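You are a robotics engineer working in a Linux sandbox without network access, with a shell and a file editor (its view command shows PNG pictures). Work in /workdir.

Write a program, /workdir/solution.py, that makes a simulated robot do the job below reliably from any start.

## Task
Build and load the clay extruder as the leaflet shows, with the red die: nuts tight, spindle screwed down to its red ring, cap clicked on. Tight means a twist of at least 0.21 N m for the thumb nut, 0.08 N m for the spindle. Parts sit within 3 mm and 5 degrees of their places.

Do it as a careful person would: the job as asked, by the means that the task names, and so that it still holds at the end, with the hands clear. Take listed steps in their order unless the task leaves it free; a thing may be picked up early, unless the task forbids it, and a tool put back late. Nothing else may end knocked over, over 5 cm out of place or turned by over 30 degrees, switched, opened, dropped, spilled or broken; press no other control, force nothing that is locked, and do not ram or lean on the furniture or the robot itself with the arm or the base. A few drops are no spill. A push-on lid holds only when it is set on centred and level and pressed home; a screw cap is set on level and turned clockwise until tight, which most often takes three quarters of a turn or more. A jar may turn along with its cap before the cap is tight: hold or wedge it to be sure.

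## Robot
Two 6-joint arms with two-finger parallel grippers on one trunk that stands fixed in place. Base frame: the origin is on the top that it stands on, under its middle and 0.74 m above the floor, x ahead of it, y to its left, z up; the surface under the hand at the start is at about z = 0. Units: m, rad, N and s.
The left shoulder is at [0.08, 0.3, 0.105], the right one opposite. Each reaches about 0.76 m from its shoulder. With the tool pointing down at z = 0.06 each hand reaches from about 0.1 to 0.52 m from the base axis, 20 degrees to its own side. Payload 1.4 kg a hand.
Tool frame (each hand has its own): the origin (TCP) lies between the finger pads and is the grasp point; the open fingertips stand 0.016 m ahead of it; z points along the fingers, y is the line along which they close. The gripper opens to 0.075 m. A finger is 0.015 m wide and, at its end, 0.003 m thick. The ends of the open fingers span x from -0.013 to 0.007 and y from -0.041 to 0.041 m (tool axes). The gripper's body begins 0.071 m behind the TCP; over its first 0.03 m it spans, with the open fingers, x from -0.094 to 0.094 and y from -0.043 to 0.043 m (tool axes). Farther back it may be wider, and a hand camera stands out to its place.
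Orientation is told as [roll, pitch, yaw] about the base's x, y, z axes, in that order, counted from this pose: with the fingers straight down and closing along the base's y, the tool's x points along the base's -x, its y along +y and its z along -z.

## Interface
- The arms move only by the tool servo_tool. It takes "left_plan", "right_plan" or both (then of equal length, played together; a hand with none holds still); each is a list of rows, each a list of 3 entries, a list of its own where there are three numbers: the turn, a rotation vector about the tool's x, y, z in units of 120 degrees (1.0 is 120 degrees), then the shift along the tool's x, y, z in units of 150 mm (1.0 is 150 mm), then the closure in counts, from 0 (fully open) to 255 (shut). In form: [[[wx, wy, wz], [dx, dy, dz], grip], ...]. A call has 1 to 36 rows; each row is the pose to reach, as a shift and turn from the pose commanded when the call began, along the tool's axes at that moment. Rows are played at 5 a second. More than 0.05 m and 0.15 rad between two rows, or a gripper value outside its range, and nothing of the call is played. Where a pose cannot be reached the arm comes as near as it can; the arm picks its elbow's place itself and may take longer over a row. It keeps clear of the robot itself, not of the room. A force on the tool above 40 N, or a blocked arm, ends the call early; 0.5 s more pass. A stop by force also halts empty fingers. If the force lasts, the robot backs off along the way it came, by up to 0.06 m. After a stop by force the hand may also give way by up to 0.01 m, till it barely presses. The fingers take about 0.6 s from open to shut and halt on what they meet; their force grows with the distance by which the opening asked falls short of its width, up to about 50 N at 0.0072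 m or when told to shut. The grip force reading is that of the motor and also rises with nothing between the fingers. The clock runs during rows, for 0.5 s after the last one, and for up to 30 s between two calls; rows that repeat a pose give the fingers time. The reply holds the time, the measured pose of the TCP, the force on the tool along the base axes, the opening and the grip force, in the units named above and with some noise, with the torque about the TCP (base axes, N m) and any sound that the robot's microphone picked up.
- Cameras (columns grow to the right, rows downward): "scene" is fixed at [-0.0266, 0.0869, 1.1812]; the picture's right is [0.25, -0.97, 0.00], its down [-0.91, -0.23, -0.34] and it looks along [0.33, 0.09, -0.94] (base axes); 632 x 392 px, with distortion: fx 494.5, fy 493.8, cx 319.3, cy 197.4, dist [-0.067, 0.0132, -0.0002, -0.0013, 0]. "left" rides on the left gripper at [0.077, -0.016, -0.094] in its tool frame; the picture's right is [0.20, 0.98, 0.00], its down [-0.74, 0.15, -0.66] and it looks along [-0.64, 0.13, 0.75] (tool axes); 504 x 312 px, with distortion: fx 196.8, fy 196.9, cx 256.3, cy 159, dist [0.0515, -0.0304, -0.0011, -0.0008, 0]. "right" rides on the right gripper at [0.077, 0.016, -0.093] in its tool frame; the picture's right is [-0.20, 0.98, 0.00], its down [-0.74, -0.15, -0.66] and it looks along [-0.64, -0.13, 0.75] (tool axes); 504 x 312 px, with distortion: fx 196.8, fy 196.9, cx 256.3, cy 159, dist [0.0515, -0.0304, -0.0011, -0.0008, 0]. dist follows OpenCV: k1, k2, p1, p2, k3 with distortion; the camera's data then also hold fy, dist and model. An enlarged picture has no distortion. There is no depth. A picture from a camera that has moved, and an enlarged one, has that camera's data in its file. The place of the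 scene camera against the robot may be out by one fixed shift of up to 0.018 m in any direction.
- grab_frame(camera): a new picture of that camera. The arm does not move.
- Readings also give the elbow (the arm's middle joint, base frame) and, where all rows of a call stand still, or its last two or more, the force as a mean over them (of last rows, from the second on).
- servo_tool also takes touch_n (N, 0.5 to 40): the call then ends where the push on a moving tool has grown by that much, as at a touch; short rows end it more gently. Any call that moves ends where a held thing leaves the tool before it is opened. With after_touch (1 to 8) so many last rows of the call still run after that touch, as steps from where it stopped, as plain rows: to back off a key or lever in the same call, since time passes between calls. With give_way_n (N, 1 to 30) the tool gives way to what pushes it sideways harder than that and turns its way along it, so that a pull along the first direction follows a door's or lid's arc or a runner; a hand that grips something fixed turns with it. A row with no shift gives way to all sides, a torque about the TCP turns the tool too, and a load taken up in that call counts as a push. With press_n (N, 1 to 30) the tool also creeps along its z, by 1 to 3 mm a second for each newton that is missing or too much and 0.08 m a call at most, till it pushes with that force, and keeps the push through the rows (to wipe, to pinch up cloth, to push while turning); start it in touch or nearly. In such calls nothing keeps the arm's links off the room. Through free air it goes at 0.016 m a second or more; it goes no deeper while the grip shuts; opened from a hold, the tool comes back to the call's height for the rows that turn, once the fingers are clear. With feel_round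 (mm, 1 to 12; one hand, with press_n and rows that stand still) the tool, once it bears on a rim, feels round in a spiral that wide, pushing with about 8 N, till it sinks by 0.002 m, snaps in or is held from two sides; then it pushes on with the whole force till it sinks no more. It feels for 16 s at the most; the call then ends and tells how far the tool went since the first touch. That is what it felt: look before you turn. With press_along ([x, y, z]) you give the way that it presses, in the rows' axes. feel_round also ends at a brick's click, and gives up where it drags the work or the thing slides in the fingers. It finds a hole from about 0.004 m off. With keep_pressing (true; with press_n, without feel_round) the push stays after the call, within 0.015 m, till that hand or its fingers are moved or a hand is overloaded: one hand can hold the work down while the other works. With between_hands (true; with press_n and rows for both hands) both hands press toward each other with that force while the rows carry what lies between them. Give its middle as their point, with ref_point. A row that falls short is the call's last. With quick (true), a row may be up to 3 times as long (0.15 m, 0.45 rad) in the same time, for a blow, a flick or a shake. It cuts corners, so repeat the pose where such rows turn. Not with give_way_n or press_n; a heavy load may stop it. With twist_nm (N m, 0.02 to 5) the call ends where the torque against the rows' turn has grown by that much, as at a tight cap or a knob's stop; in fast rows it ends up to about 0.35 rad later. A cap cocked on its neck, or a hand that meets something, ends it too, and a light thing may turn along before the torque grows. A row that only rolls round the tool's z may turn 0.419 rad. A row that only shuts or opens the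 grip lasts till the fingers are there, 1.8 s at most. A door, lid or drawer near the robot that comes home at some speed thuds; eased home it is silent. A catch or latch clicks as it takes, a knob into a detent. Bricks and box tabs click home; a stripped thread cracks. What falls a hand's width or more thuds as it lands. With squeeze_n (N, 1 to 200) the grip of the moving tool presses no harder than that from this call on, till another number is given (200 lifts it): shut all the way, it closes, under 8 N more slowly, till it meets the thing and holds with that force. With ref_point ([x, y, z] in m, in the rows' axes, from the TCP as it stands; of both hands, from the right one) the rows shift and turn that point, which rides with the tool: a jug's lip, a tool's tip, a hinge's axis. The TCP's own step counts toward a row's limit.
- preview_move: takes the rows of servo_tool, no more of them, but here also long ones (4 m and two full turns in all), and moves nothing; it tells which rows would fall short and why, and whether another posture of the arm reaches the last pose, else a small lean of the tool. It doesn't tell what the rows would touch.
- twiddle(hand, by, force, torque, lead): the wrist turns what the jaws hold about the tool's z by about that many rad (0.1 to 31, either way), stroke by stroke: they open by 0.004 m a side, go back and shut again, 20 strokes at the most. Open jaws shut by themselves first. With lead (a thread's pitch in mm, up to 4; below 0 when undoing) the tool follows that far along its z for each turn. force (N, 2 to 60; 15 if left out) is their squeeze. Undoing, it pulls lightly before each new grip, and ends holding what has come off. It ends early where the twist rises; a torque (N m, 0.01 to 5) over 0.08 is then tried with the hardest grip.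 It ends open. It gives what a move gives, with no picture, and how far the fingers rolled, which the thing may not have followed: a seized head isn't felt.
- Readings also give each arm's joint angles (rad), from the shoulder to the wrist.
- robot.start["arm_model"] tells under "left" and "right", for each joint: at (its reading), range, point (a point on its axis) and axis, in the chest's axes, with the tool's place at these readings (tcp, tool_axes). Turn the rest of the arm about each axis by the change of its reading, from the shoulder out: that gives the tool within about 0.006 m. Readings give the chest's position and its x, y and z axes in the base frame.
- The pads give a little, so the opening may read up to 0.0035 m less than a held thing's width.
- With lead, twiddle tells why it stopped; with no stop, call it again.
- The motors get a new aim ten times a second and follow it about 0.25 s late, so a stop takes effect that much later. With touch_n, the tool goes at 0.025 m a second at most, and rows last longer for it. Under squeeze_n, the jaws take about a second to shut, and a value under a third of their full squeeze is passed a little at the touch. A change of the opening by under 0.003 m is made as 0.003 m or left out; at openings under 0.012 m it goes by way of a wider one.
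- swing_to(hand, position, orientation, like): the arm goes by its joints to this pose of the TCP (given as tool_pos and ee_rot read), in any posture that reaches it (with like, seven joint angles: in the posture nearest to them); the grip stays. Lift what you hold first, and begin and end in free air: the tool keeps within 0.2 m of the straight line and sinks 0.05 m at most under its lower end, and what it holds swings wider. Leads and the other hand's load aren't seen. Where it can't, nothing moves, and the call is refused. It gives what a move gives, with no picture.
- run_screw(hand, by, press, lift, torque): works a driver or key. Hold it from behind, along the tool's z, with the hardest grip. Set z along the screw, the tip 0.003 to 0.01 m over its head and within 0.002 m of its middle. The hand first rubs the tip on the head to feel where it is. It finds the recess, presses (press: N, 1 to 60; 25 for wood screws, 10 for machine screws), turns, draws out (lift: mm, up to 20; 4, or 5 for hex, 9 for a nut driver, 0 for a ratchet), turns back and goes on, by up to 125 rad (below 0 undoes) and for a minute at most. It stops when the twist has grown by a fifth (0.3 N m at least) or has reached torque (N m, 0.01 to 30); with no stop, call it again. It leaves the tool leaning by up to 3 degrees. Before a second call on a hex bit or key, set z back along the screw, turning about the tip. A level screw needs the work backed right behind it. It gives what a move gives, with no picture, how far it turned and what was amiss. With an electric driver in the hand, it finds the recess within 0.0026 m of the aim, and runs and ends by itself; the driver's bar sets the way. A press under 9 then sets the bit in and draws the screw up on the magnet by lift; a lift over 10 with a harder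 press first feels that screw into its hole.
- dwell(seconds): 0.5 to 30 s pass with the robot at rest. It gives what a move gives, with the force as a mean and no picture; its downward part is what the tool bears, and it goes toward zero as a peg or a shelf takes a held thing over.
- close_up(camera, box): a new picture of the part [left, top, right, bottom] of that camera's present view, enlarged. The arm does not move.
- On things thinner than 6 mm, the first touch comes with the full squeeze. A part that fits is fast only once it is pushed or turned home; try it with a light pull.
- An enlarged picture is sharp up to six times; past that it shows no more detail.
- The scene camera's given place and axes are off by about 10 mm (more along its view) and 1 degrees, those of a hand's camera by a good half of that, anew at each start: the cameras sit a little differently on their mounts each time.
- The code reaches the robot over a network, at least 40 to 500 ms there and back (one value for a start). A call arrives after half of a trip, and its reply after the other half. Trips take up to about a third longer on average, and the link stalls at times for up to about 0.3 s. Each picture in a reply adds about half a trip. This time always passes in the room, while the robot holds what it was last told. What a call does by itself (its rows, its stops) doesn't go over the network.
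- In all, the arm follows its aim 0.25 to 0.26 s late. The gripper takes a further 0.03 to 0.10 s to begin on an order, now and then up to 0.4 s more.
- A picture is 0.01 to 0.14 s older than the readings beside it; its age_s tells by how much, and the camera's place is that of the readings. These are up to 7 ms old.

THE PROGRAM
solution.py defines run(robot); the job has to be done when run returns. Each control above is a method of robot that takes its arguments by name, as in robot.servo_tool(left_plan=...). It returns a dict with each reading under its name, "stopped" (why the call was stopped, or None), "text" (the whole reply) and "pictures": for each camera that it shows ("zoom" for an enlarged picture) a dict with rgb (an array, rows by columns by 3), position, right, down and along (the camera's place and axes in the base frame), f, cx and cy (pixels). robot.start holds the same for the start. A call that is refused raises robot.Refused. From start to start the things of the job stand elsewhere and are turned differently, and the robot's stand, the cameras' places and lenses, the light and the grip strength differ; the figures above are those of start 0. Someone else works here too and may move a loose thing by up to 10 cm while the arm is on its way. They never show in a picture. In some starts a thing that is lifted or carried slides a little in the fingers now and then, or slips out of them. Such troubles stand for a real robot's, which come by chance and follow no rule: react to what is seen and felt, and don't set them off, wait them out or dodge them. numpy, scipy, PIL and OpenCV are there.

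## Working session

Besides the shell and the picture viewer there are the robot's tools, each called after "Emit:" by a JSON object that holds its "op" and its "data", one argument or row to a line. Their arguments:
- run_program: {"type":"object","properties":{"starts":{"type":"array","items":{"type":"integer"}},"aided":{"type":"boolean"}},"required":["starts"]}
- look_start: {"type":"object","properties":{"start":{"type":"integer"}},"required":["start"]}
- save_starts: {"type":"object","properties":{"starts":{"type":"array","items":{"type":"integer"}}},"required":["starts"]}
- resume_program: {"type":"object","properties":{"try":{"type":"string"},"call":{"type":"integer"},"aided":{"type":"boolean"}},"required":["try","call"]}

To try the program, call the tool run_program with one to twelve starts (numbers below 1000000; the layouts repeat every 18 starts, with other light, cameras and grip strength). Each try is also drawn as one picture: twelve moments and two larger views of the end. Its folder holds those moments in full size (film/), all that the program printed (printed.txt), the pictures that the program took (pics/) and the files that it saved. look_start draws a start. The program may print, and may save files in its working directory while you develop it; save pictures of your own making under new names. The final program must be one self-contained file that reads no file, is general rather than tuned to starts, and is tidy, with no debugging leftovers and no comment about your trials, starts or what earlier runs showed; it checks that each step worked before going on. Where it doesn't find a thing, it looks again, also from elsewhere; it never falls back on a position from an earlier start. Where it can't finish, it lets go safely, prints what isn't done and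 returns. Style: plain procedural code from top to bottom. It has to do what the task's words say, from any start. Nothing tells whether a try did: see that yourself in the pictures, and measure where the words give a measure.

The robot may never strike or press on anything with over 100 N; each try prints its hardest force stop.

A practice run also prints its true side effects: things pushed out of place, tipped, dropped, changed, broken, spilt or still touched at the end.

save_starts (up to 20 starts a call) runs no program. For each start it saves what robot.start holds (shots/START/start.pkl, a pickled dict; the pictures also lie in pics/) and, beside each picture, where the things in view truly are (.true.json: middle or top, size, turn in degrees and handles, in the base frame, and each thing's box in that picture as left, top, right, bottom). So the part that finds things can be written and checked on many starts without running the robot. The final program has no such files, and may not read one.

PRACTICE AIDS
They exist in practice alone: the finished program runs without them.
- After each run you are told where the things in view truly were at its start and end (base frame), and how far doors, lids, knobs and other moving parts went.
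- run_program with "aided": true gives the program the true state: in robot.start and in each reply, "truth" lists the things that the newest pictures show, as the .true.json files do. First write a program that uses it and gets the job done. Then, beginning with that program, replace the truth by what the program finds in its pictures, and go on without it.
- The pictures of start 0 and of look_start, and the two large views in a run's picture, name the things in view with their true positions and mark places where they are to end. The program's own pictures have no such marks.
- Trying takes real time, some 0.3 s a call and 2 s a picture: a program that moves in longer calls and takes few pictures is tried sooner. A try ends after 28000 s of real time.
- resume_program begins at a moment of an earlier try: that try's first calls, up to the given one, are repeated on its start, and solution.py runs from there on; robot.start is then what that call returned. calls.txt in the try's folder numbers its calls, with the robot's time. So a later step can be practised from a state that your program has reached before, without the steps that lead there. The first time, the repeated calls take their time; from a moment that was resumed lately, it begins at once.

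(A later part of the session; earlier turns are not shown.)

```bash
cd /workdir && cat src/C_job.py && cat dev/harness.py dev/log.py dev/t1.py
```

```text
# ---------------------------------------------------------------- the job

def get_ready(robot):
    """Swings both arms out of the scene camera's way, finds the things and returns the arm nearest to the stand."""
    arms = [new_arm(robot, hand) for hand in ('left', 'right')]
    survey = dict(arms[0])
    for arm in arms:
        rise(arm, .18)
    for swing in (1.9, 1.2, 0):
        for arm in arms:
            follow(arm, divide(motors(arm), parked(arm, swing)))
        scan(survey, 'scene')
        if not set(missing(survey)) - {'bag', 'block', 'green die', 'yellow die'}:
            break
    stands = [thing for thing in survey['things'] if thing['kind'] == 'stand']
    if not stands:
        raise Setback('the stand is not to be seen')
    stands[0]['pose'] = shift(*stands[0]['pose'][:3, 3]) @ spin(2, wrapped(heading(stands[0]['pose']), np.pi))
    arms.sort(key=lambda arm: norm(arm['foot'][:2, 3] - stands[0]['pose'][:2, 3]))
    follow(arms[1], divide(motors(arms[1]), parked(arms[1])))
    arms[0].update(things=survey['things'], bare=survey['bare'], stand=stands[0])
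    return arms[0]


def take_stock(arm):
    """Finds the parts that the scene camera has missed, while the stand is still bare."""
    for kind in GRIPS:
        search(arm, kind, COUNTS[kind])


def confirm(arm, thing, seat, tolerance=.005):
    """Checks by sight that a listed part is at its seat, if need be from a second place."""
    kind = thing['kind']
    for again in (False, True):
        if again:
            point_camera(arm, apply(seat, [0, 0, height_of(kind)]), .06, .13)
        found = inspect(arm, thing, seat)
        above = found['pose'][2, 3] - seat[2, 3]
        if found['score'] > .65 and -.006 < above < tolerance and found['pose'][2, 2] > np.cos(.09):
            thing['pose'] = seat
            return
    if thing is not arm['thread']:
        forget(arm, thing)
    elif found['score'] > .65:
        thing['pose'][2, 3] = thing['end'] + above
    raise Setback(f'the {kind} is not seen at its seat')


def insert(arm, kind, height, guide):
    """Takes a part and lowers it along the stand's middle to this height. Returns its seat and the tool's pose there."""
    seat = stand_of(arm) @ shift(z=height)
    seat = seat @ spin(2, take(arm, kind, seat))
    goal = bring(arm, seat, guide)
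    lower(arm, goal)
    return seat, goal


def seat_die(arm):
    seat, _ = insert(arm, 'die', .052, arm['stand'])
    leave(arm)
    confirm(arm, list_seated(arm, 'die', seat), seat)


def seat_barrel(arm):
    seat, _ = insert(arm, 'barrel', .062, arm['stand'])
    leave(arm)
    confirm(arm, list_seated(arm, 'barrel', seat), seat)


def bore_lightness(arm):
    """How light the barrel's mouth looks against its rim."""
    rings = [apply(stand_of(arm), [(r * np.cos(a), r * np.sin(a), .147) for a in ALL_ROUND]) for r in (.019, .026)]
    view = look(arm, arm['hand'], rings[1], .01) or look(arm, arm['hand'])
    bore, rim = np.median(sample(view['smooth'], pixels(view, np.array(rings))).mean(-1), 1)
    return bore / rim


def load_slug(arm):
    insert(arm, 'slug', .134, arm['stand'])
    leave(arm)
    if bore_lightness(arm) > .8:
        raise Setback('the slug has not gone down the barrel')
    list_seated(arm, 'slug', stand_of(arm) @ shift(z=.068 + .03 * len(seated(arm, 'slug'))))


def seat_piston(arm):
    seat, _ = insert(arm, 'piston', .128, arm['stand'])
    leave(arm)
    if bore_lightness(arm) < .8:
        raise Setback('the piston is not level with the mouth of the barrel')
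    list_seated(arm, 'piston', seat)


def seat_crosshead(arm):
    """The wrist cannot hold it level that high, so it is started on the studs with a lean and slides down when let go."""
    stand = stand_of(arm)
    yaw = take(arm, 'crosshead', stand @ shift(z=.19) @ spin(1, -.22) @ spin(2, np.pi / 2))
    held = arm['held']['pose']
    tool = leaned(arm, stand @ shift(z=.199) @ spin(2, np.pi / 2 + yaw) @ inverse(held), held[:3, 3])
    lower(arm, bring(arm, shift(z=-FREE['crosshead'][0]) @ tool @ held, arm['stand']))
    leave(arm)
    seat = stand @ shift(z=.167) @ spin(2, np.pi / 2)
    confirm(arm, list_seated(arm, 'crosshead', seat), seat, .008)


def screw_in(arm, kind, seat):
    """Screws a part of this kind down to the seat; one that is already on its thread is gripped again there."""
    if not arm['thread']:
        start_thread(arm, kind, seat, seated(arm, 'crosshead')[0] if kind == 'spindle' else None)
    screw_down(arm, arm['thread'])


def fasten_nut(arm):
    first = all(nut is arm['thread'] for nut in seated(arm, 'nut'))
    seat = stand_of(arm) @ shift(0, POST if first else -POST, .181)
    screw_in(arm, 'nut', seat)
    leave(arm)
    confirm(arm, arm['thread'], seat, .003)
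    arm['thread'] = None


def ring_height(arm):
    """How far above the crosshead the spindle's red ring ends."""
    crosshead = seated(arm, 'crosshead')[0]
    top = apply(crosshead['pose'], [0, 0, .014])
    top = top + seen_shift(arm, crosshead, top)[0]
    view = look(arm, arm['hand'], [top], .025) or look(arm, arm['hand'])
    facing, heights = (view['pose'][:3, 3] - top) * [1, 1, 0], np.arange(-.004, .022, .00025)
    tints = sample(view['tint'], pixels(view, top + .006 * facing / norm(facing) + heights[:, None] * [0, 0, 1])[None])[0]
    return heights[tints[:, 0] > TINTS['red'][0] / 2].max(initial=-np.inf)


def fasten_spindle(arm):
    seat = stand_of(arm) @ shift(z=.1655)
    screw_in(arm, 'spindle', seat)
    ring = ring_height(arm)
    if not -.002 < ring < .0055:
        arm['thread']['pose'][2, 3] = arm['thread']['end'] + max(ring - .0025, 0)
        raise Setback('the red ring of the spindle is not at the crosshead')
    leave(arm)
    arm['thread'] = None


def seat_handle(arm):
    seat, _ = insert(arm, 'handle', .2385, seated(arm, 'crosshead')[0])
    leave(arm)
    confirm(arm, list_seated(arm, 'handle', seat), seat)


def square_handle(arm):
    """Turns the handle in line with the crosshead: the open fingertips push its wings until both touch."""
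    handle, square = seated(arm, 'handle')[0], stand_of(arm) @ shift(z=.2385) @ spin(2, np.pi / 2)
    fingertips = spin(1, -.63) @ DOWNWARD @ shift(.006, 0, -.016)
    back, near, touch = [stand_of(arm) @ shift(x, 0, .2435) @ fingertips for x in (-.06, -.02, -.0045)]
    travel(arm, joints_for(arm, back))
    set_gap(arm, .055)
    settle(arm, back, .0015)
    glide(arm, near, .004)
    glide(arm, touch, .002)
    settle(arm, touch, tries=2)
    glide(arm, near)
    glide(arm, shift(z=.02) @ back)
    found, handle['pose'] = inspect(arm, handle, square), square
    if found['score'] < .5 or abs(wrapped(heading(found['pose']) - heading(square), np.pi)) > .07:
        raise Setback('the handle is not in line with the crosshead')


def click_cap(arm):
    seat, goal = insert(arm, 'cap', .258, seated(arm, 'crosshead')[0])
    arm['heard'] = ''
    for push in (8, 13, 18, 24, 30, 34):
        follow(arm, aims_for(arm, [goal]), push=push)
        if 'snap' in arm['heard'] or 'click' in arm['heard']:
            break
    else:
        follow(arm, aims_for(arm, [goal]), push=-5)
        if tool_now(arm)[2, 3] > goal[2, 3] + .005:
            raise Setback('the cap does not click on')
    glide(arm, goal)
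    leave(arm)
    confirm(arm, list_seated(arm, 'cap', seat), shift(z=-.001) @ seat)


def recover(arm):
    """Frees the hand after a setback, and looks where a part that it has lost may have fallen."""
    held = arm['held']
    if held and arm['thread']:
        leave(arm)
    elif held and is_holding(arm, held['kind']):
        if norm((tool_now(arm) - stand_of(arm))[:2, 3]) < .08:
            rise(arm, FREE[held['kind']][1])
        put_aside(arm)
    elif held:
        arm['held'] = None
        call(arm, 'dwell', seconds=2)
        overlook(arm, tool_now(arm)[:3, 3])


def attempt(arm, step, tries=6):
    """Carries out a step, again after each setback. Returns whether it worked."""
    arm['barred'] = []
    for number in range(tries):
        try:
            if number:
                recover(arm)
            step(arm)
            return True
        except Setback as setback:
            print(f'Setback: {setback}.')
    return False


STEPS = (('the calibration', calibrate), ('the search for all parts', take_stock), ('the red die', seat_die),
         ('the barrel', seat_barrel), ('the first slug', load_slug), ('the second slug', load_slug),
         ('the piston', seat_piston), ('the crosshead', seat_crosshead), ('the first nut', fasten_nut),
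         ('the second nut', fasten_nut), ('the spindle', fasten_spindle), ('the handle', seat_handle),
         ('the turn of the handle', square_handle), ('the cap', click_cap))


def stand_back(arm):
    recover(arm)
    travel(arm, parked(arm, 1.2))


def open_hand(arm):
    set_gap(arm, .075)


def run(robot):
    try:
        arm = get_ready(robot)
    except Setback as setback:
        print(f'Nothing is done: {setback}.')
        return
    undone = [name for name, _ in STEPS]
    for name, step in STEPS:
        if attempt(arm, step):
            undone.remove(name)
        elif step not in (take_stock, square_handle):
            break
    if not attempt(arm, stand_back, 2):
        attempt(arm, open_hand, 1)
    print('Not done: ' + ', '.join(undone) + '.' if undone else 'The extruder is built and loaded.')
import pickle,time,os,traceback
np.set_printoptions(precision=1,suppress=True,linewidth=200)
def save(arm,name):
    call(arm,'dwell',seconds=.5)
    pickle.dump({k:v for k,v in arm.items() if k!='robot'},open(f'state_{name}.pkl','wb'));print('== saved',name,'t',arm['reply']['time'])
def load(robot,path):
    arm=pickle.load(open('/workdir/runs/'+path,'rb'));arm.update(robot=robot,reply=robot.start);arm.setdefault('stiction',STICTION);return arm
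def mm(T): return (T[:3,3]*1e3).round(1)
def off(T,G): return np.r_[(T-G)[:3,3]*1e3,np.degrees(rotvec(T@inverse(G)))].round(1)
ARMS=[]
_new_arm=new_arm
def new_arm(*a):
    ARMS.append(_new_arm(*a));return ARMS[-1]
_load=load
def load(*a):
    ARMS.append(_load(*a));return ARMS[-1]
def guarded(f):
    def run(robot):
        try: f(robot)
        except Exception:
            print(''.join(traceback.format_exc().splitlines(True)[-9:]))
            for arm in ARMS:
                if 'stand' in arm: pickle.dump({k:v for k,v in arm.items() if k!='robot'},open('state_crash.pkl','wb'))
    return run
import builtins
def print(*a,**k):
    with open('log.txt','a') as f: builtins.print(*a,**k,file=f)
def _wrap(name,after):
    old=globals()[name]
    def new(*a,**k):
        t=a[0]['reply']['time'];r=old(*a,**k);after(r,t,*a,**k);return r
    globals()[name]=new
def _truth(arm,kind,cam=None):
    names=dict(die='strap die',barrel='extruder barrel',slug='clay slug',handle='wing handle',nut='thumb nut',cap='lock cap')
    return [(t['centre'],t['yaw'],t['tilt']) for t in LAST.get('truth',[]) if t['name']==names.get(kind,kind)]
LAST={};FITS=[]
_look=look
def look(arm,camera,*a,**k):
    r=arm['robot'];old=r.close_up
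    class P:
        def close_up(s,**k):
            z=old(**k);LAST.clear();LAST.update(z);return z
    v=_look(dict(arm,robot=P()),camera,*a,**k);LAST['view']=v;return v
def _pic(f,tag):
    v=LAST['view'];im=np.ascontiguousarray(v['smooth'].astype(np.uint8))
    if 'points' in f:
        for p,g in zip(pixels(v,apply(f['pose'],f['points'])),f['good']): cv2.circle(im,tuple(int(round(x)) for x in p),1,(0,255,0) if g else (255,0,255),-1)
    cv2.imwrite('fit_%03d_%s.png'%(len(FITS),tag),im[:,:,::-1]);FITS.append(1)
def _mh(f,t,arm):
    h=arm['held'];P=h['pose'];c=apply(P,[0,0,GRIPS[h['kind']][1]/1000])*1e3
    print('  held %.0f'%t,h['kind'],'gap %.1f'%(reading(arm,'finger_gap')*1e3),'fit %.2f/%d'%(f['score'],f['count']),c,'lean %.1f side %.1f'%(np.degrees(np.arctan2(-P[0,2],-P[2,2])),np.degrees(P[1,2])),_truth(arm,h['kind'])[:1] or '');_pic(f,h['kind'])
_wrap('measure_held',_mh)
def _ss(r,t,arm,guide,point): print('  guide',guide['kind'],r[0]*1e3,'%.2f/%d'%(r[1]['score'],r[1]['count']));_pic(r[1],'guide')
_wrap('seen_shift',_ss)
_wrap('grasp',lambda r,t,arm,th,g:print('  grasp %.0f'%t,th['kind'],r,'lean %.0f'%np.degrees(np.arccos(-g[2,2])),mm(th['pose']),'at %.0f yaw %.0f'%(1e3*apply(g,[0,0,.011])[0],np.degrees(np.arctan2(-g[0,1],g[1,1]))),'FAINT'*bool(th.get('faint')),'gap %.1f'%(reading(arm,'finger_gap')*1e3)))
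_wrap('lay_down',lambda r,t,arm,g:print('  laid',mm(g)))
_wrap('check',lambda r,t,arm,th,*d:r or print('  not seen',th['kind'],'kept' if any(x is th for x in arm['things']) else 'FORGOTTEN'))
_lower=lower
def lower(arm,goal):
    global glide
    old=glide;out=[]
    def glide(a,g,*p,**k):
        out.append('%s'%off(tool_now(a),goal)[:3]);r=old(a,g,*p,**k);out.append('>%.0f'%((g-goal)[2,3]*1e3)+(' '+r if r else ''));return r
    try: return _lower(arm,goal)
    finally:
        glide=old;sg=(goal@arm['held']['pose']-goal@mount_of(arm))[:3,3] if arm['held'] else [1,0]
        print('  lower',arm['held'] and arm['held']['kind'],'n=%d'%sum(o.startswith('>%.0f'%(FREE[arm['held']['kind']][0]*1e3)) for o in out),'sight',apply(spin(2,-np.arctan2(sg[1],sg[0])),off(tool_now(arm),goal)[:3]),' '.join(out[2:40]),off(tool_now(arm),goal),reading(arm,'wrist_force'))
def _in(f,t,arm,thing,seat): kind=thing['kind'];print('  inspect',kind,off(f['pose'],seat),'%.2f/%d'%(f['score'],f['count']),_truth(arm,kind));_pic(f,'in_'+kind)
_wrap('inspect',_in)
_wrap('bore_lightness',lambda r,t,arm:print('  bore %.2f'%r))
def _st(r,t,arm,thread):
    print('%.0f%s'%(np.degrees(r[0]),'' if not r[1] else '!' if 'torque' in r[1] else '~' if 'left the' in r[1] else r[1]),end=' ')
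    if 'truth' in arm['robot'].start:
        tq=reading(arm,'torque');look(arm,arm['hand'])
        T=sorted(_truth(arm,thread['kind']),key=lambda x:norm(np.array(x[0])-thread['pose'][:3,3]))[:1]
        with open('strokes.txt','a') as f: builtins.print(thread['kind'],'%.0f'%np.degrees(r[0]),(r[1] or '')[-90:].replace(' ','_') or '-',tq[2],*(T[0] if T else ['none']),file=f)
_wrap('stroke',_st)
_measure=measure
def measure(arm,camera,kind,guess,doubt,listed=None):
    r=_measure(arm,camera,kind,guess,doubt,listed)
    if listed:
        with open('checks.txt','a') as f: builtins.print('%.0f'%arm['reply']['time'],kind.replace(' ','_'),doubt,'%.2f'%r[1],*off(r[0],guess)[:3],file=f)
        if r[1]<.3 and LAST.get('view'):
            p,n,_=outline(LAST['view'],SHAPES[kind],r[0],[]);_pic(dict(pose=r[0],points=p,good=np.ones(len(p))),'check_%s_%02d'%(kind[:5],100*r[1]))
    return r
_wrap('ring_height',lambda r,t,arm:print('  ring %.1f'%(r*1e3),_truth(arm,'spindle')))
_call=call
def call(arm,control,**k):
    r=_call(arm,control,**k)
    if r.get('heard'): print('  HEARD',r['heard'],r['time'])
    if r.get('stopped') and 'twist_nm' not in k: print('  STOP',r['stopped'][:70],r['time'])
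    return r
_follow=follow
def follow(arm,path,*a,**k):
    q0=motors(arm);t=arm['reply']['time'];r=_follow(arm,path,*a,**k)
    with open('moves.pkl','ab') as f: pickle.dump(dict(q0=q0,path=np.array(path),q1=motors(arm),aim=arm['aim'],held=arm['held'] and arm['held']['kind'],hand=arm['hand'],t=t,t1=arm['reply']['time'],k=k,r=r),f)
    return r

_attempt=attempt
def attempt(arm,step,*a):
    def logged(arm):
        try: return step(arm)
        except Setback:
            print('  at',' < '.join(f.name for f in traceback.extract_tb(sys.exc_info()[2])[:0:-1] if f.name!='new'),'t',arm['reply']['time']);raise
    print('#',step.__name__,arm['reply']['time']);r=_attempt(arm,logged,*a)
    N.append(1);pickle.dump({k:v for k,v in arm.items() if k!='robot'},open('state_%02d.pkl'%len(N),'wb'));return r
N=[]
import sys
run=guarded(run)
```

```bash
cd /workdir && cat src/4_arm.py src/5_motion.py src/6_find.py
```

```text
# ---------------------------------------------------------------- the arm's kinematics and errors

LOW = np.array([-2.5, -1.536, .58, -1.536, -1.536, -2.059])
HIGH = np.array([2.5, 2.059, 3.054, 1.536, 1.536, 2.059])
UPPER_ARM, FOREARM, WRIST, HAND = .264, (.245, 0, .06), .074, (-.044, 0, -.1663)
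DOWNWARD = np.diag([-1., 1, -1, 1])
LEFT_CAMERA = dict(position=(.077, -.016, -.093), right=(.2032, .9791, .0009), down=(-.7384, .1539, -.6566),
                   along=(-.643, .1328, .7542))
# What the readings do not show, as (typical value, spread); the calibration estimates it.
ERRORS = dict(offset=([0] * 6, [.002] + [.04] * 5), mount=([0] * 6, [.008, .008, .012] + [.008] * 3),
              base=([0, 0, -.003, 0, -.015, 0], [1e-5, 1e-5, .004, .005, .006, 1e-5]),
              sag=([.001, .002, .007, .014], [.001, .001, .003, .006]), slack=([.003] * 4, [.002] * 4),
              play=([0] * 6, [.002, 1e-5, 1e-5, 1e-5, .001, .001]), stand=([0] * 3, [.05, .05, .1]))


def links(joints):
    """Frames of the upper arm, the forearm, the wrist and the tool, from the arm's foot."""
    q = np.moveaxis(np.asarray(joints), -1, 0)
    upper = spin(2, q[0]) @ shift(.02) @ spin(1, q[1])
    fore = upper @ shift(z=UPPER_ARM) @ spin(1, q[2] - np.pi / 2)
    wrist = fore @ shift(*FOREARM) @ spin(1, q[3] - np.pi / 2)
    return upper, fore, wrist, wrist @ shift(z=-WRIST) @ spin(0, q[4]) @ spin(2, q[5]) @ shift(*HAND) @ DOWNWARD


def base_of(arm):
    return arm['foot'] @ frame(*np.split(arm['errors']['base'], 2))


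def tool_at(arm, joints):
    return base_of(arm) @ links(joints)[3]


def solve_links(tool):
    """Joint angles for one tool pose from the arm's foot, or an array of them; NaN where the arm is too short."""
    hand = tool @ DOWNWARD @ inverse(shift(*HAND))
    x, y, z = np.moveaxis(hand[..., :3, 3], -1, 0)
    yaw = np.arctan2(y, x)
    local = spin(2, -yaw) @ hand
    pitch = np.arctan2(local[..., 0, 2], local[..., 2, 2])
    out, up = np.hypot(x, y) - .02 + WRIST * np.sin(pitch), z + WRIST * np.cos(pitch)
    fore = norm(FOREARM)
    cosine = (out ** 2 + up ** 2 - UPPER_ARM ** 2 - fore ** 2) / (2 * UPPER_ARM * fore)
    bend = np.arccos(np.where(abs(cosine) < 1, cosine, np.nan))
    shoulder = np.arctan2(out, up) - np.arctan2(fore * np.sin(bend), UPPER_ARM + fore * cosine)
    elbow = bend + np.arctan2(FOREARM[2], FOREARM[0])
    return np.stack([yaw, shoulder, elbow, wrapped(pitch + np.pi - shoulder - elbow),
                     -np.arcsin(np.clip(local[..., 1, 2], -1, 1)), np.arctan2(local[..., 1, 0], local[..., 1, 1])], -1)


def joints_for(arm, tool):
    return solve_links(inverse(base_of(arm)) @ tool)


def jacobian(joints):
    """Shift and turn of the TCP, in base axes, for each radian of each joint."""
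    tools = links(joints + np.eye(7, 6, -1) * 1e-6)[3]
    return np.c_[tools[1:, :3, 3] - tools[0, :3, 3], rotvec(tools[1:] @ inverse(tools[0]))].T / 1e-6


def burden(joints):
    """The torques of the arm's own weight on its joints."""
    upper, fore, wrist, tool = links(joints)
    outward = spin(2, np.asarray(joints)[..., 0])[..., :3, 0]
    mass = (tool @ [-.04, 0, -.11, 1])[..., :3]
    shoulder, elbow, pitch, hand = [(point * outward).sum(-1) for point in (upper[..., :3, 3], fore[..., :3, 3], wrist[..., :3, 3], mass)]
    sideways = (np.cross(mass - (wrist @ [0, 0, -WRIST, 1])[..., :3], [0, 0, -1]) * wrist[..., :3, 0]).sum(-1)
    return 9.8 * np.stack([0 * hand, 1.2 * elbow + .9 * (pitch + hand) - 3 * shoulder, .9 * (pitch + hand - 2 * elbow),
                           .9 * (hand - pitch), .7 * sideways, 0 * hand], -1)


def bending(arm, joints):
    """How far the true joints lie from the motors: fixed offsets, and sag and slack under the arm's weight."""
    torque = burden(joints)
    return arm['errors']['offset'] + torque * np.pad(arm['errors']['sag'], 1) + np.tanh(torque / .05) * np.pad(arm['errors']['slack'], 1)


def true_joints(arm, motor_angles, way):
    return motor_angles + bending(arm, motor_angles) + arm['errors']['play'] * way


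def motors_for(arm, joints):
    return joints - bending(arm, joints - arm['errors']['offset'])


def leeway(arm, joints):
    """Distance to the nearest joint limit, negative where the joints cannot be reached."""
    angles = joints - arm['errors']['offset']
    return np.nan_to_num(np.minimum(angles - LOW, HIGH - angles).min(-1), nan=-1.)


def mount_of(arm):
    mount = axes_of(LEFT_CAMERA)
    if arm['hand'] == 'right':
        mount = np.diag([1, -1, 1, 1]) @ mount @ np.diag([-1, 1, 1, 1])
    return mount @ frame(*np.split(arm['errors']['mount'], 2))


def reading(arm, name):
    return np.array(arm['reply'][arm['hand'] + '_' + name])


def motors(arm):
    """The motors' angles; they follow from the tool's reading more finely than they are read themselves."""
    q, side = reading(arm, 'joint angles'), np.sign(arm['foot'][1, 3])
    coarse = np.array([-side * q[0], q[1], q[3], q[4], side * (q[5] - np.pi / 2), side * q[6]])
    tool = frame(reading(arm, 'tool_pos'), Rotation.from_euler('xyz', reading(arm, 'ee_rot')).as_rotvec()) @ DOWNWARD
    fine = solve_links(inverse(arm['foot']) @ tool)
    return fine if abs(fine - coarse).max() < .006 else coarse


def joints_now(arm):
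    return true_joints(arm, motors(arm), arm['way'])


def tool_now(arm):
    return tool_at(arm, joints_now(arm))
# ---------------------------------------------------------------- moving the soft joints

STICTION = np.array([8, 7, 10, 15, 17, 17]) / 1000  # how far a joint trails its aim, and more for each N m of burden
RUBBING = np.array([0, 2, 1.6, 5, 25, 0]) / 1000
DROOP = np.array([0, .1, .5, 1, 10, 0]) / 1000
STIFFNESS = np.array([80, 80, 70, 11, 9, 8])
WEIGHTS = dict(die=.3, barrel=1.85, slug=.7, piston=.8, crosshead=1.6, nut=.5, spindle=1., handle=.3, cap=.05)


def new_arm(robot, hand):
    arm = dict(robot=robot, hand=hand, foot=shift(.06, .3 if hand == 'left' else -.3, .105), reply=robot.start, grip=0,
               way=np.zeros(6), errors={name: np.array(value, float) for name, (value, _) in ERRORS.items()},
               lenses=robot.start['pictures'], scene=axes_of(robot.start['pictures']['scene']), things=[], doubted=[],
               held=None, thread=None, stiction=STICTION, heard='', barred=[], bare=np.zeros((0, 3)), dice=np.random.default_rng(0))
    anchor(arm)
    return arm


def call(arm, control, **arguments):
    """Uses one of the robot's controls, keeps its readings and sounds, and notes which way each motor last turned."""
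    before = motors(arm)
    try:
        arm['reply'] = getattr(arm['robot'], control)(**arguments)
    except arm['robot'].Refused as refusal:
        raise Setback(f'a move was refused ({refusal})')
    arm['heard'] += str(arm['reply'].get('heard', ''))
    arm['way'] = np.clip(arm['way'] + (motors(arm) - before) / .002, -1, 1)
    return arm['reply']


def anchor(arm):
    """Makes the commanded pose known by commanding the place where the arm stands; if refused, after the next move."""
    arm['aim'] = np.clip(motors(arm), LOW + .01, HIGH - .01)
    tool = arm['foot'] @ links(arm['aim'])[3]
    angles = Rotation.from_matrix((tool @ DOWNWARD)[:3, :3]).as_euler('xyz')
    try:
        call(arm, 'swing_to', hand=arm['hand'], position=tool[:3, 3].tolist(), orientation=angles.tolist())
        arm['anchored'] = True
    except Setback:
        arm['anchored'] = False


def divide(start, goal, step=.04, turn=.12):
    """Evenly spaced joint rows from start to goal with no more than this shift and turn of the tool in each."""
    ends = links(np.linspace(start, goal, 21))[3]
    moves = inverse(ends[:-1]) @ ends[1:]
    count = 20 * max(norm(moves[:, :3, 3], axis=1).max() / step, norm(rotvec(moves), axis=1).max() / turn)
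    return list(np.linspace(start, goal, int(count) + 2)[1:])


def play(arm, aims, **options):
    """Plays rows of motor angles. Returns why the arm stopped early, or None."""
    aims = list(np.clip(aims, LOW + .002, HIGH - .002))
    aims = [row for a, b in zip([arm['aim']] + aims, aims) for row in divide(a, b, .049, .148)]
    for first in range(0, len(aims), 36):
        batch = aims[first:first + 36]
        moves = inverse(links(arm['aim'])[3]) @ links(batch)[3]
        rows = [[(rotvec(move) / np.radians(120)).tolist(), (move[:3, 3] / .15).tolist(), arm['grip']] for move in moves]
        reply = call(arm, 'servo_tool', **{arm['hand'] + '_plan': rows}, **options)
        arm['aim'] = batch[-1]
        stopped = reply['stopped'] or ('out of reach' if 'out of reach' in reply['text'] else None)
        if stopped == 'out of reach':
            failed = min(norm(np.array(batch) - motors(arm), axis=1).argmin() + 2, len(batch) - 1)
            arm['barred'].append(true_joints(arm, batch[failed], 0))
        if stopped:
            anchor(arm)
            return stopped
    if not arm['anchored']:
        anchor(arm)
    return None


def strain(arm, joints, push, twist):
    """How far the motors must aim beyond the joints to bear the held part, push it down and twist it clockwise."""
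    if not arm['held']:
        return np.zeros(6)
    force = np.array([0, 0, WEIGHTS[arm['held']['kind']] - push])
    lever = links(joints)[3][:3, :3] @ middle_of(arm['held'])
    return jacobian(joints).T @ np.r_[force, np.cross(lever, force) - [0, 0, twist]] / STIFFNESS


def follow(arm, path, push=0., twist=0., **options):
    """Moves the motors along a path, leading each joint by its friction so that it arrives, and learns that friction."""
    path = np.array([motors(arm)] + list(path))
    steps, whole, torques = np.diff(path, axis=0), path[-1] - path[0], burden(path[1:])
    ways = np.where(abs(steps) > .002, np.sign(steps), np.sign(whole) * (abs(whole) > .0015))
    plain = np.array([row + strain(arm, row, push, twist) for row in path[1:]]) - DROOP * torques
    aims = list(plain + ways * (arm['stiction'] + RUBBING * abs(torques)))
    stopped = play(arm, aims + [aims[-1]] * 2 + [plain[-1]], **options)
    if not (stopped or push or twist):
        short = np.clip((path[-1] - motors(arm)) * ways[-1], -.01, .01) * (whole * ways[-1] > .04)
        arm['stiction'] = np.clip(arm['stiction'] + .15 * short, STICTION / 3, STICTION * 2)
    return stopped


def between(start, goal, step=.01):
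    """Tool poses along the straight line from start to goal."""
    turn = rotvec(inverse(start) @ goal)
    count = int(max(norm(goal[:3, 3] - start[:3, 3]) / step, norm(turn) / .1)) + 1
    return np.array([shift(*(goal - start)[:3, 3] * share) @ start @ frame(turn=turn * share) for share in np.linspace(0, 1, count + 1)[1:]])


def aims_for(arm, tools):
    joints = joints_for(arm, np.array(tools))
    if leeway(arm, joints).min() < -.02:
        raise Setback('a pose is out of reach')
    return motors_for(arm, joints)


def glide(arm, goal, step=.01, **options):
    """Moves the tool in a straight line."""
    return follow(arm, aims_for(arm, between(tool_now(arm), goal, step)), **options)


def settle(arm, goal, tolerance=.0007, tries=7):
    """Repeats a move until the fingertips stand at the goal, to twice the tolerance in height."""
    for _ in range(tries):
        tool = tool_now(arm)
        if norm((tool - goal)[:3] @ [0, 0, .016, 1] * [1, 1, .5]) < tolerance and norm(rotvec(inverse(goal) @ tool)) < .012:
            break
        follow(arm, aims_for(arm, [goal]))


def set_gap(arm, gap, **options):
    """Opens or shuts the fingers. Returns the gap that they reach."""
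    arm['grip'] = int(np.clip(round(255 * (1 - gap / .075)), 0, 255))
    play(arm, [arm['aim']] * 3, **options)
    return reading(arm, 'finger_gap')
# ---------------------------------------------------------------- finding things on the table

COUNTS = {'stand': 1, 'die': 1, 'green die': 1, 'yellow die': 1, 'cap': 1, 'nut': 2, 'crosshead': 1, 'handle': 1,
          'block': 1, 'bag': 1, 'barrel': 1, 'piston': 1, 'slug': 2, 'spindle': 1}
SEEN = .22  # the least quality of a measurement that counts
CELL = .0025
GRID = np.stack(np.meshgrid(np.arange(.02, .8, CELL), np.arange(-1, 1, CELL), indexing='ij'), -1)


def cells_of(places):
    """The grid's indices at these places."""
    return tuple(np.moveaxis(np.clip(((places - GRID[0, 0]) / CELL).astype(int), 0, np.array(GRID.shape[:2]) - 1), -1, 0))


def camera_pose(arm, camera):
    return arm['scene'] if camera == 'scene' else tool_now(arm) @ mount_of(arm)


def look(arm, camera, points=None, margin=0.):
    """An enlarged view of these points and a margin in metres round them, or the whole view. None if out of sight."""
    lens, pose = arm['lenses'][camera], camera_pose(arm, camera)
    size = np.array(np.shape(lens['rgb'])[1::-1])
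    middle, half = size / 2, size / 2
    if points is not None:
        local = apply(inverse(pose), points)
        if local[:, 2].min() < .01:
            return None
        flat = np.clip(local[:, :2] / local[:, 2:], -1.4, 1.4)
        radial = np.polyval([*lens.get('dist', [0, 0])[1::-1], 1], (flat ** 2).sum(1, keepdims=True))
        flat = flat * radial * lens['f'] + [lens['cx'], lens['cy']]
        middle = (flat.min(0) + flat.max(0)) / 2
        if (middle < 0).any() or (middle > size).any():
            return None
        half = size / 2 * np.clip(((np.ptp(flat, axis=0) + 2 * margin * lens['f'] / local[:, 2].mean()) / size).max(), 1 / 6, 1)
        middle = np.clip(middle, half, size - half)
    box = np.r_[middle - half, middle + half].round().astype(int).tolist()
    return make_view(arm['robot'].close_up(camera=camera, box=box)['pictures']['zoom'], pose)


def likelihood(tints, colour):
    """How much these tints, counted from the table's, speak for a colour, 0 to 1."""
    table = np.exp(-.5 * ((tints / [.05, .06, .12]) ** 2).sum(-1))
    if colour == 'table':
        return table / (table + .1)
    expected = TINTS[colour] - TINTS['table']
    chroma, lightness = .04 + .17 * norm(expected[:2]), .15 if colour in ('steel', 'mirror', 'brass') else .075
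    own = np.exp(-.5 * (((tints - expected) / [chroma, chroma, lightness]) ** 2).sum(-1))
    return own / (own + table + .1)


def plan_view(view, height):
    """The view's tints laid on the grid at this height, counted from the table's; far off where nothing is seen."""
    flat = pixels(view, np.dstack([GRID, np.full(GRID.shape[:2], height)]))
    seen = ((flat > 0) & (flat < view['size'] - 1)).all(-1)
    tints = sample(view['tint'], np.clip(flat, -1, 9999))
    table = seen & (abs(GRID - [.35, 0]) < [.25, .6]).all(-1)
    return np.where(seen[..., None], tints - np.median(tints[table], 0) if table.any() else 9, 9)


def footprint(kind, pose):
    """The colours that a thing shows from above, cell by cell, and the height at which it shows most."""
    reach = int(norm(apply(pose, corners(SHAPES[kind]))[:, :2], axis=1).max() / CELL) + 6
    cells = np.stack(np.meshgrid(*[np.arange(-reach, reach + 1)] * 2, indexing='ij'), -1)
    above = dict(pose=shift(z=10) @ spin(0, np.pi), f=10 / CELL, centre=np.zeros(2))
    depth, colour = first_hit(above, cells.reshape(-1, 2) * [1, -1], [(SHAPES[kind], pose)])
    return colour.reshape(cells.shape[:2]), 10 - np.median(depth[np.isfinite(depth)])


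def candidates(view, kind, count, taken):
    """The likeliest poses of a kind of thing, by its colours and its shape from above, with bare table round it."""
    lying = LYING.get(kind, np.eye(4))
    colours, height = footprint(kind, lying)
    tints = plan_view(view, height)
    body = (colours != 'table').astype(np.uint8)
    masks = {name: colours == name for name in set(colours.ravel()) if (colours == name).sum() > 8}
    masks['table'] = cv2.dilate(body, np.ones((11, 11))) - cv2.dilate(body, np.ones((5, 5)))
    chances = {name: np.float32(likelihood(tints, name)) for name in masks}
    yaws, scores = np.arange(0, SYMMETRY.get(kind, .1), np.radians(10)), []
    for yaw in yaws:
        turn = cv2.getRotationMatrix2D((len(body) // 2,) * 2, np.degrees(yaw), 1)
        sums = {name: cv2.filter2D(chances[name], -1, cv2.warpAffine(np.float32(mask), turn, body.shape),
                                   borderType=cv2.BORDER_CONSTANT) for name, mask in masks.items()}
        scores.append(sums.pop('table') / masks['table'].sum() * sum(sums.values()) / body.sum())
    best, found = np.max(scores, 0) * ~taken, []
    while len(found) < count and best.max() > .12:
        cell = np.unravel_index(best.argmax(), best.shape)
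        found.append(shift(*GRID[cell]) @ spin(2, yaws[np.argmax([score[cell] for score in scores])]) @ lying)
        best[norm(GRID - GRID[cell], axis=-1) < .025] = 0
    return found


def agreement(view, solids, pose, others=()):
    """How well a body's colours at this pose match the view, 0 to 1; NaN if it is mostly hidden."""
    flat = pixels(view, apply(pose, corners(solids)))
    room = .3 * np.ptp(flat, axis=0).max()
    low, high = np.maximum(flat.min(0) - room, 0), np.minimum(flat.max(0) + room, view['size'] - 1)
    spots = np.stack(np.meshgrid(*np.linspace(low, high, 40).T), -1).reshape(-1, 2)
    (depth, colour), (hiding, _) = first_hit(view, spots, [(solids, pose)]), first_hit(view, spots, others)
    own, table = (colour != 'table') & (depth < hiding), np.isinf(depth) & np.isinf(hiding)
    inside = ((flat > 0) & (flat < view['size'])).all(1).mean()
    if (depth < hiding).sum() * inside < .45 * np.isfinite(depth).sum() or min(own.sum(), table.sum()) < 10:
        return np.nan
    tints = sample(view['tint'], spots[None])[0]
    strange = norm((tints - TINTS['table']) * [1, 1, .3], axis=1)
    tints = tints - np.median(tints[table & (strange <= np.median(strange[table]))], 0)
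    return sum(likelihood(tints[own & (colour == name)], name).sum() for name in set(colour[own])) / own.sum()


def bodies(things, but=None):
    return [(SHAPES[thing['kind']], thing['pose']) for thing in things if thing is not but]


def in_view(arm, camera, but=None):
    """The bodies that may hide a thing from this camera or stand behind it."""
    known = bodies([thing for thing in arm['things'] if thing['kind'] not in ('leaflet', 'bag')], but)
    if camera == 'scene':
        return known
    return known + [(hand_shape(reading(arm, 'finger_gap')), tool_now(arm))]


def slot_along_y(view, pose):
    """The die's pose, turned so that its y axis runs along the slot: the darkest line across the boss."""
    poses = pose @ spin(2, np.radians(np.arange(-90, 90, 1.)))
    line = [(x, y, .016) for x in (-.0015, 0, .0015) for y in np.linspace(-.012, .012, 25)]
    lightness = sample(view['smooth'], np.array([pixels(view, apply(turned, line)) for turned in poses])).mean((1, 2))
    return poses[gaussian_filter1d(lightness, 4, mode='wrap').argmin()]


def measure(arm, camera, kind, guess, doubt, listed=None):
    """Fits a thing that stands on the table within doubt of the guess. Returns its pose and the quality (0 to 1, or NaN)."""
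    shape, others = SHAPES[kind], in_view(arm, camera, listed)
    view = look(arm, camera, apply(guess, corners(shape)), doubt + .008)
    if view is None:
        return guess, np.nan
    height = .015 if camera == 'scene' else .002
    spread = [doubt + .002, doubt + .002, height, .01, .01, .15 if kind in SYMMETRY else 1e-3]
    found = fit(view, shape, guess, spread, others, search=doubt)
    found = fit(view, shape, found['pose'], spread, others, search=.003)
    if listed:
        found = fit(dict(view, lenient=.6), shape, found['pose'], spread, others)
    pose = slot_along_y(view, found['pose']) if kind == 'die' else found['pose']
    return pose, found['score'] * agreement(view, shape, pose, others) * min(1, found['count'] / 25)


def on_table(arm, camera, kind, pose, give=0.):
    """The pose moved along the line of sight until the thing rests on the table, whose height may be out by the give."""
    lying, eye = LYING.get(kind, np.eye(4)), camera_pose(arm, camera)[:3, 3]
    foot = pose @ inverse(lying)
    place = eye + (foot[:3, 3] - eye) * (eye[2] - np.clip(foot[2, 3], -give, give)) / (eye[2] - foot[2, 3])
    return shift(*place) @ spin(2, heading(foot)) @ lying


def covered(things):
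    """The cells of the grid that these things cover."""
    taken = np.zeros(GRID.shape[:2], np.uint8)
    for solids, pose in bodies(things):
        cells = (apply(pose, corners(solids))[:, :2] - GRID[0, 0]) / CELL
        cv2.fillConvexPoly(taken, cv2.convexHull(np.int32(cells[:, ::-1])), 1)
    return taken > 0


def out_of_reach(arm):
    """The cells of the grid that are too far from the shoulder on the stand's side to matter."""
    sides = [np.sign(thing['pose'][1, 3]) for thing in arm['things'] if thing['kind'] == 'stand'] or [-1, 1]
    return np.min([norm(GRID - [.06, .3 * side], axis=-1) for side in sides], 0) > .66


def find_leaflet(view):
    """The leaflet leans back from the nearest long side of the largest white patch."""
    white = np.uint8((likelihood(plan_view(view, 0), 'white') > .4) & (GRID[..., 0] > .3))
    patches = cv2.findContours(cv2.dilate(white, np.ones((3, 3))), cv2.RETR_EXTERNAL, cv2.CHAIN_APPROX_SIMPLE)[0]
    if not patches:
        return []
    loop = cv2.approxPolyDP(cv2.convexHull(max(patches, key=cv2.contourArea)), 4, True)[:, 0]
    loop = GRID[loop[:, 1], loop[:, 0]]
    sides = [(a, b) for a, b in zip(loop, np.roll(loop, 1, 0)) if .2 < norm(a - b) < .5]
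    if not sides:
        return []
    a, b = min(sides, key=lambda side: side[0][0] + side[1][0])
    yaw = wrapped(np.arctan2(*(b - a)[::-1]) + np.pi / 2, np.pi)
    return [dict(kind='leaflet', pose=shift(*(a + b) / 2) @ spin(2, yaw) @ spin(1, np.radians(35)))]


def bare_table(view):
    """Points of the table that this view shows with nothing near them."""
    bare = cv2.blur(np.float32(likelihood(plan_view(view, 0), 'table') > .5), (28, 28))[::8, ::8] > .93
    return np.c_[GRID[::8, ::8][bare], np.zeros(bare.sum())]


def missing(arm):
    kinds = [thing['kind'] for thing in arm['things']]
    return {kind: count - kinds.count(kind) for kind, count in COUNTS.items() if kinds.count(kind) < count}


def list_found(arm, thing):
    """Lists a thing in place of a doubted one. If it lies where that was missed, it is only hard to see there."""
    arm['things'].append(thing)
    away = [norm((other['pose'] - thing['pose'])[:2, 3]) if other['kind'] == thing['kind'] else np.inf for other in arm['doubted']]
    thing['faint'] = min(away, default=np.inf) < .012
    arm['doubted'] = [other for other, distance in zip(arm['doubted'], away)
                      if np.isinf(distance) or (thing['kind'] in missing(arm) and distance > .03)]


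def scan(arm, camera):
    """Adds to the list of things those that are missing from it and that this camera shows now."""
    view = look(arm, camera)
    if camera == 'scene':
        arm['bare'] = np.vstack([arm['bare'], bare_table(view)])
        if not any(thing['kind'] == 'leaflet' for thing in arm['things']):
            arm['things'] += find_leaflet(view)
    for kind, count in missing(arm).items():
        found = []
        for guess in candidates(view, kind, count + 3, covered(arm['things']) | out_of_reach(arm)):
            pose, quality = measure(arm, camera, kind, guess, .03 if kind in ('stand', 'bag') else .01)
            found.append((np.nan_to_num(quality), dict(kind=kind, pose=on_table(arm, camera, kind, pose))))
            if sum(quality > .45 for quality, _ in found) >= count:
                break
        for quality, thing in sorted(found, key=lambda item: -item[0]):
            if quality > SEEN and kind in missing(arm) and not covered(arm['things'])[cells_of(thing['pose'][:2, 3])]:
                list_found(arm, thing)
```

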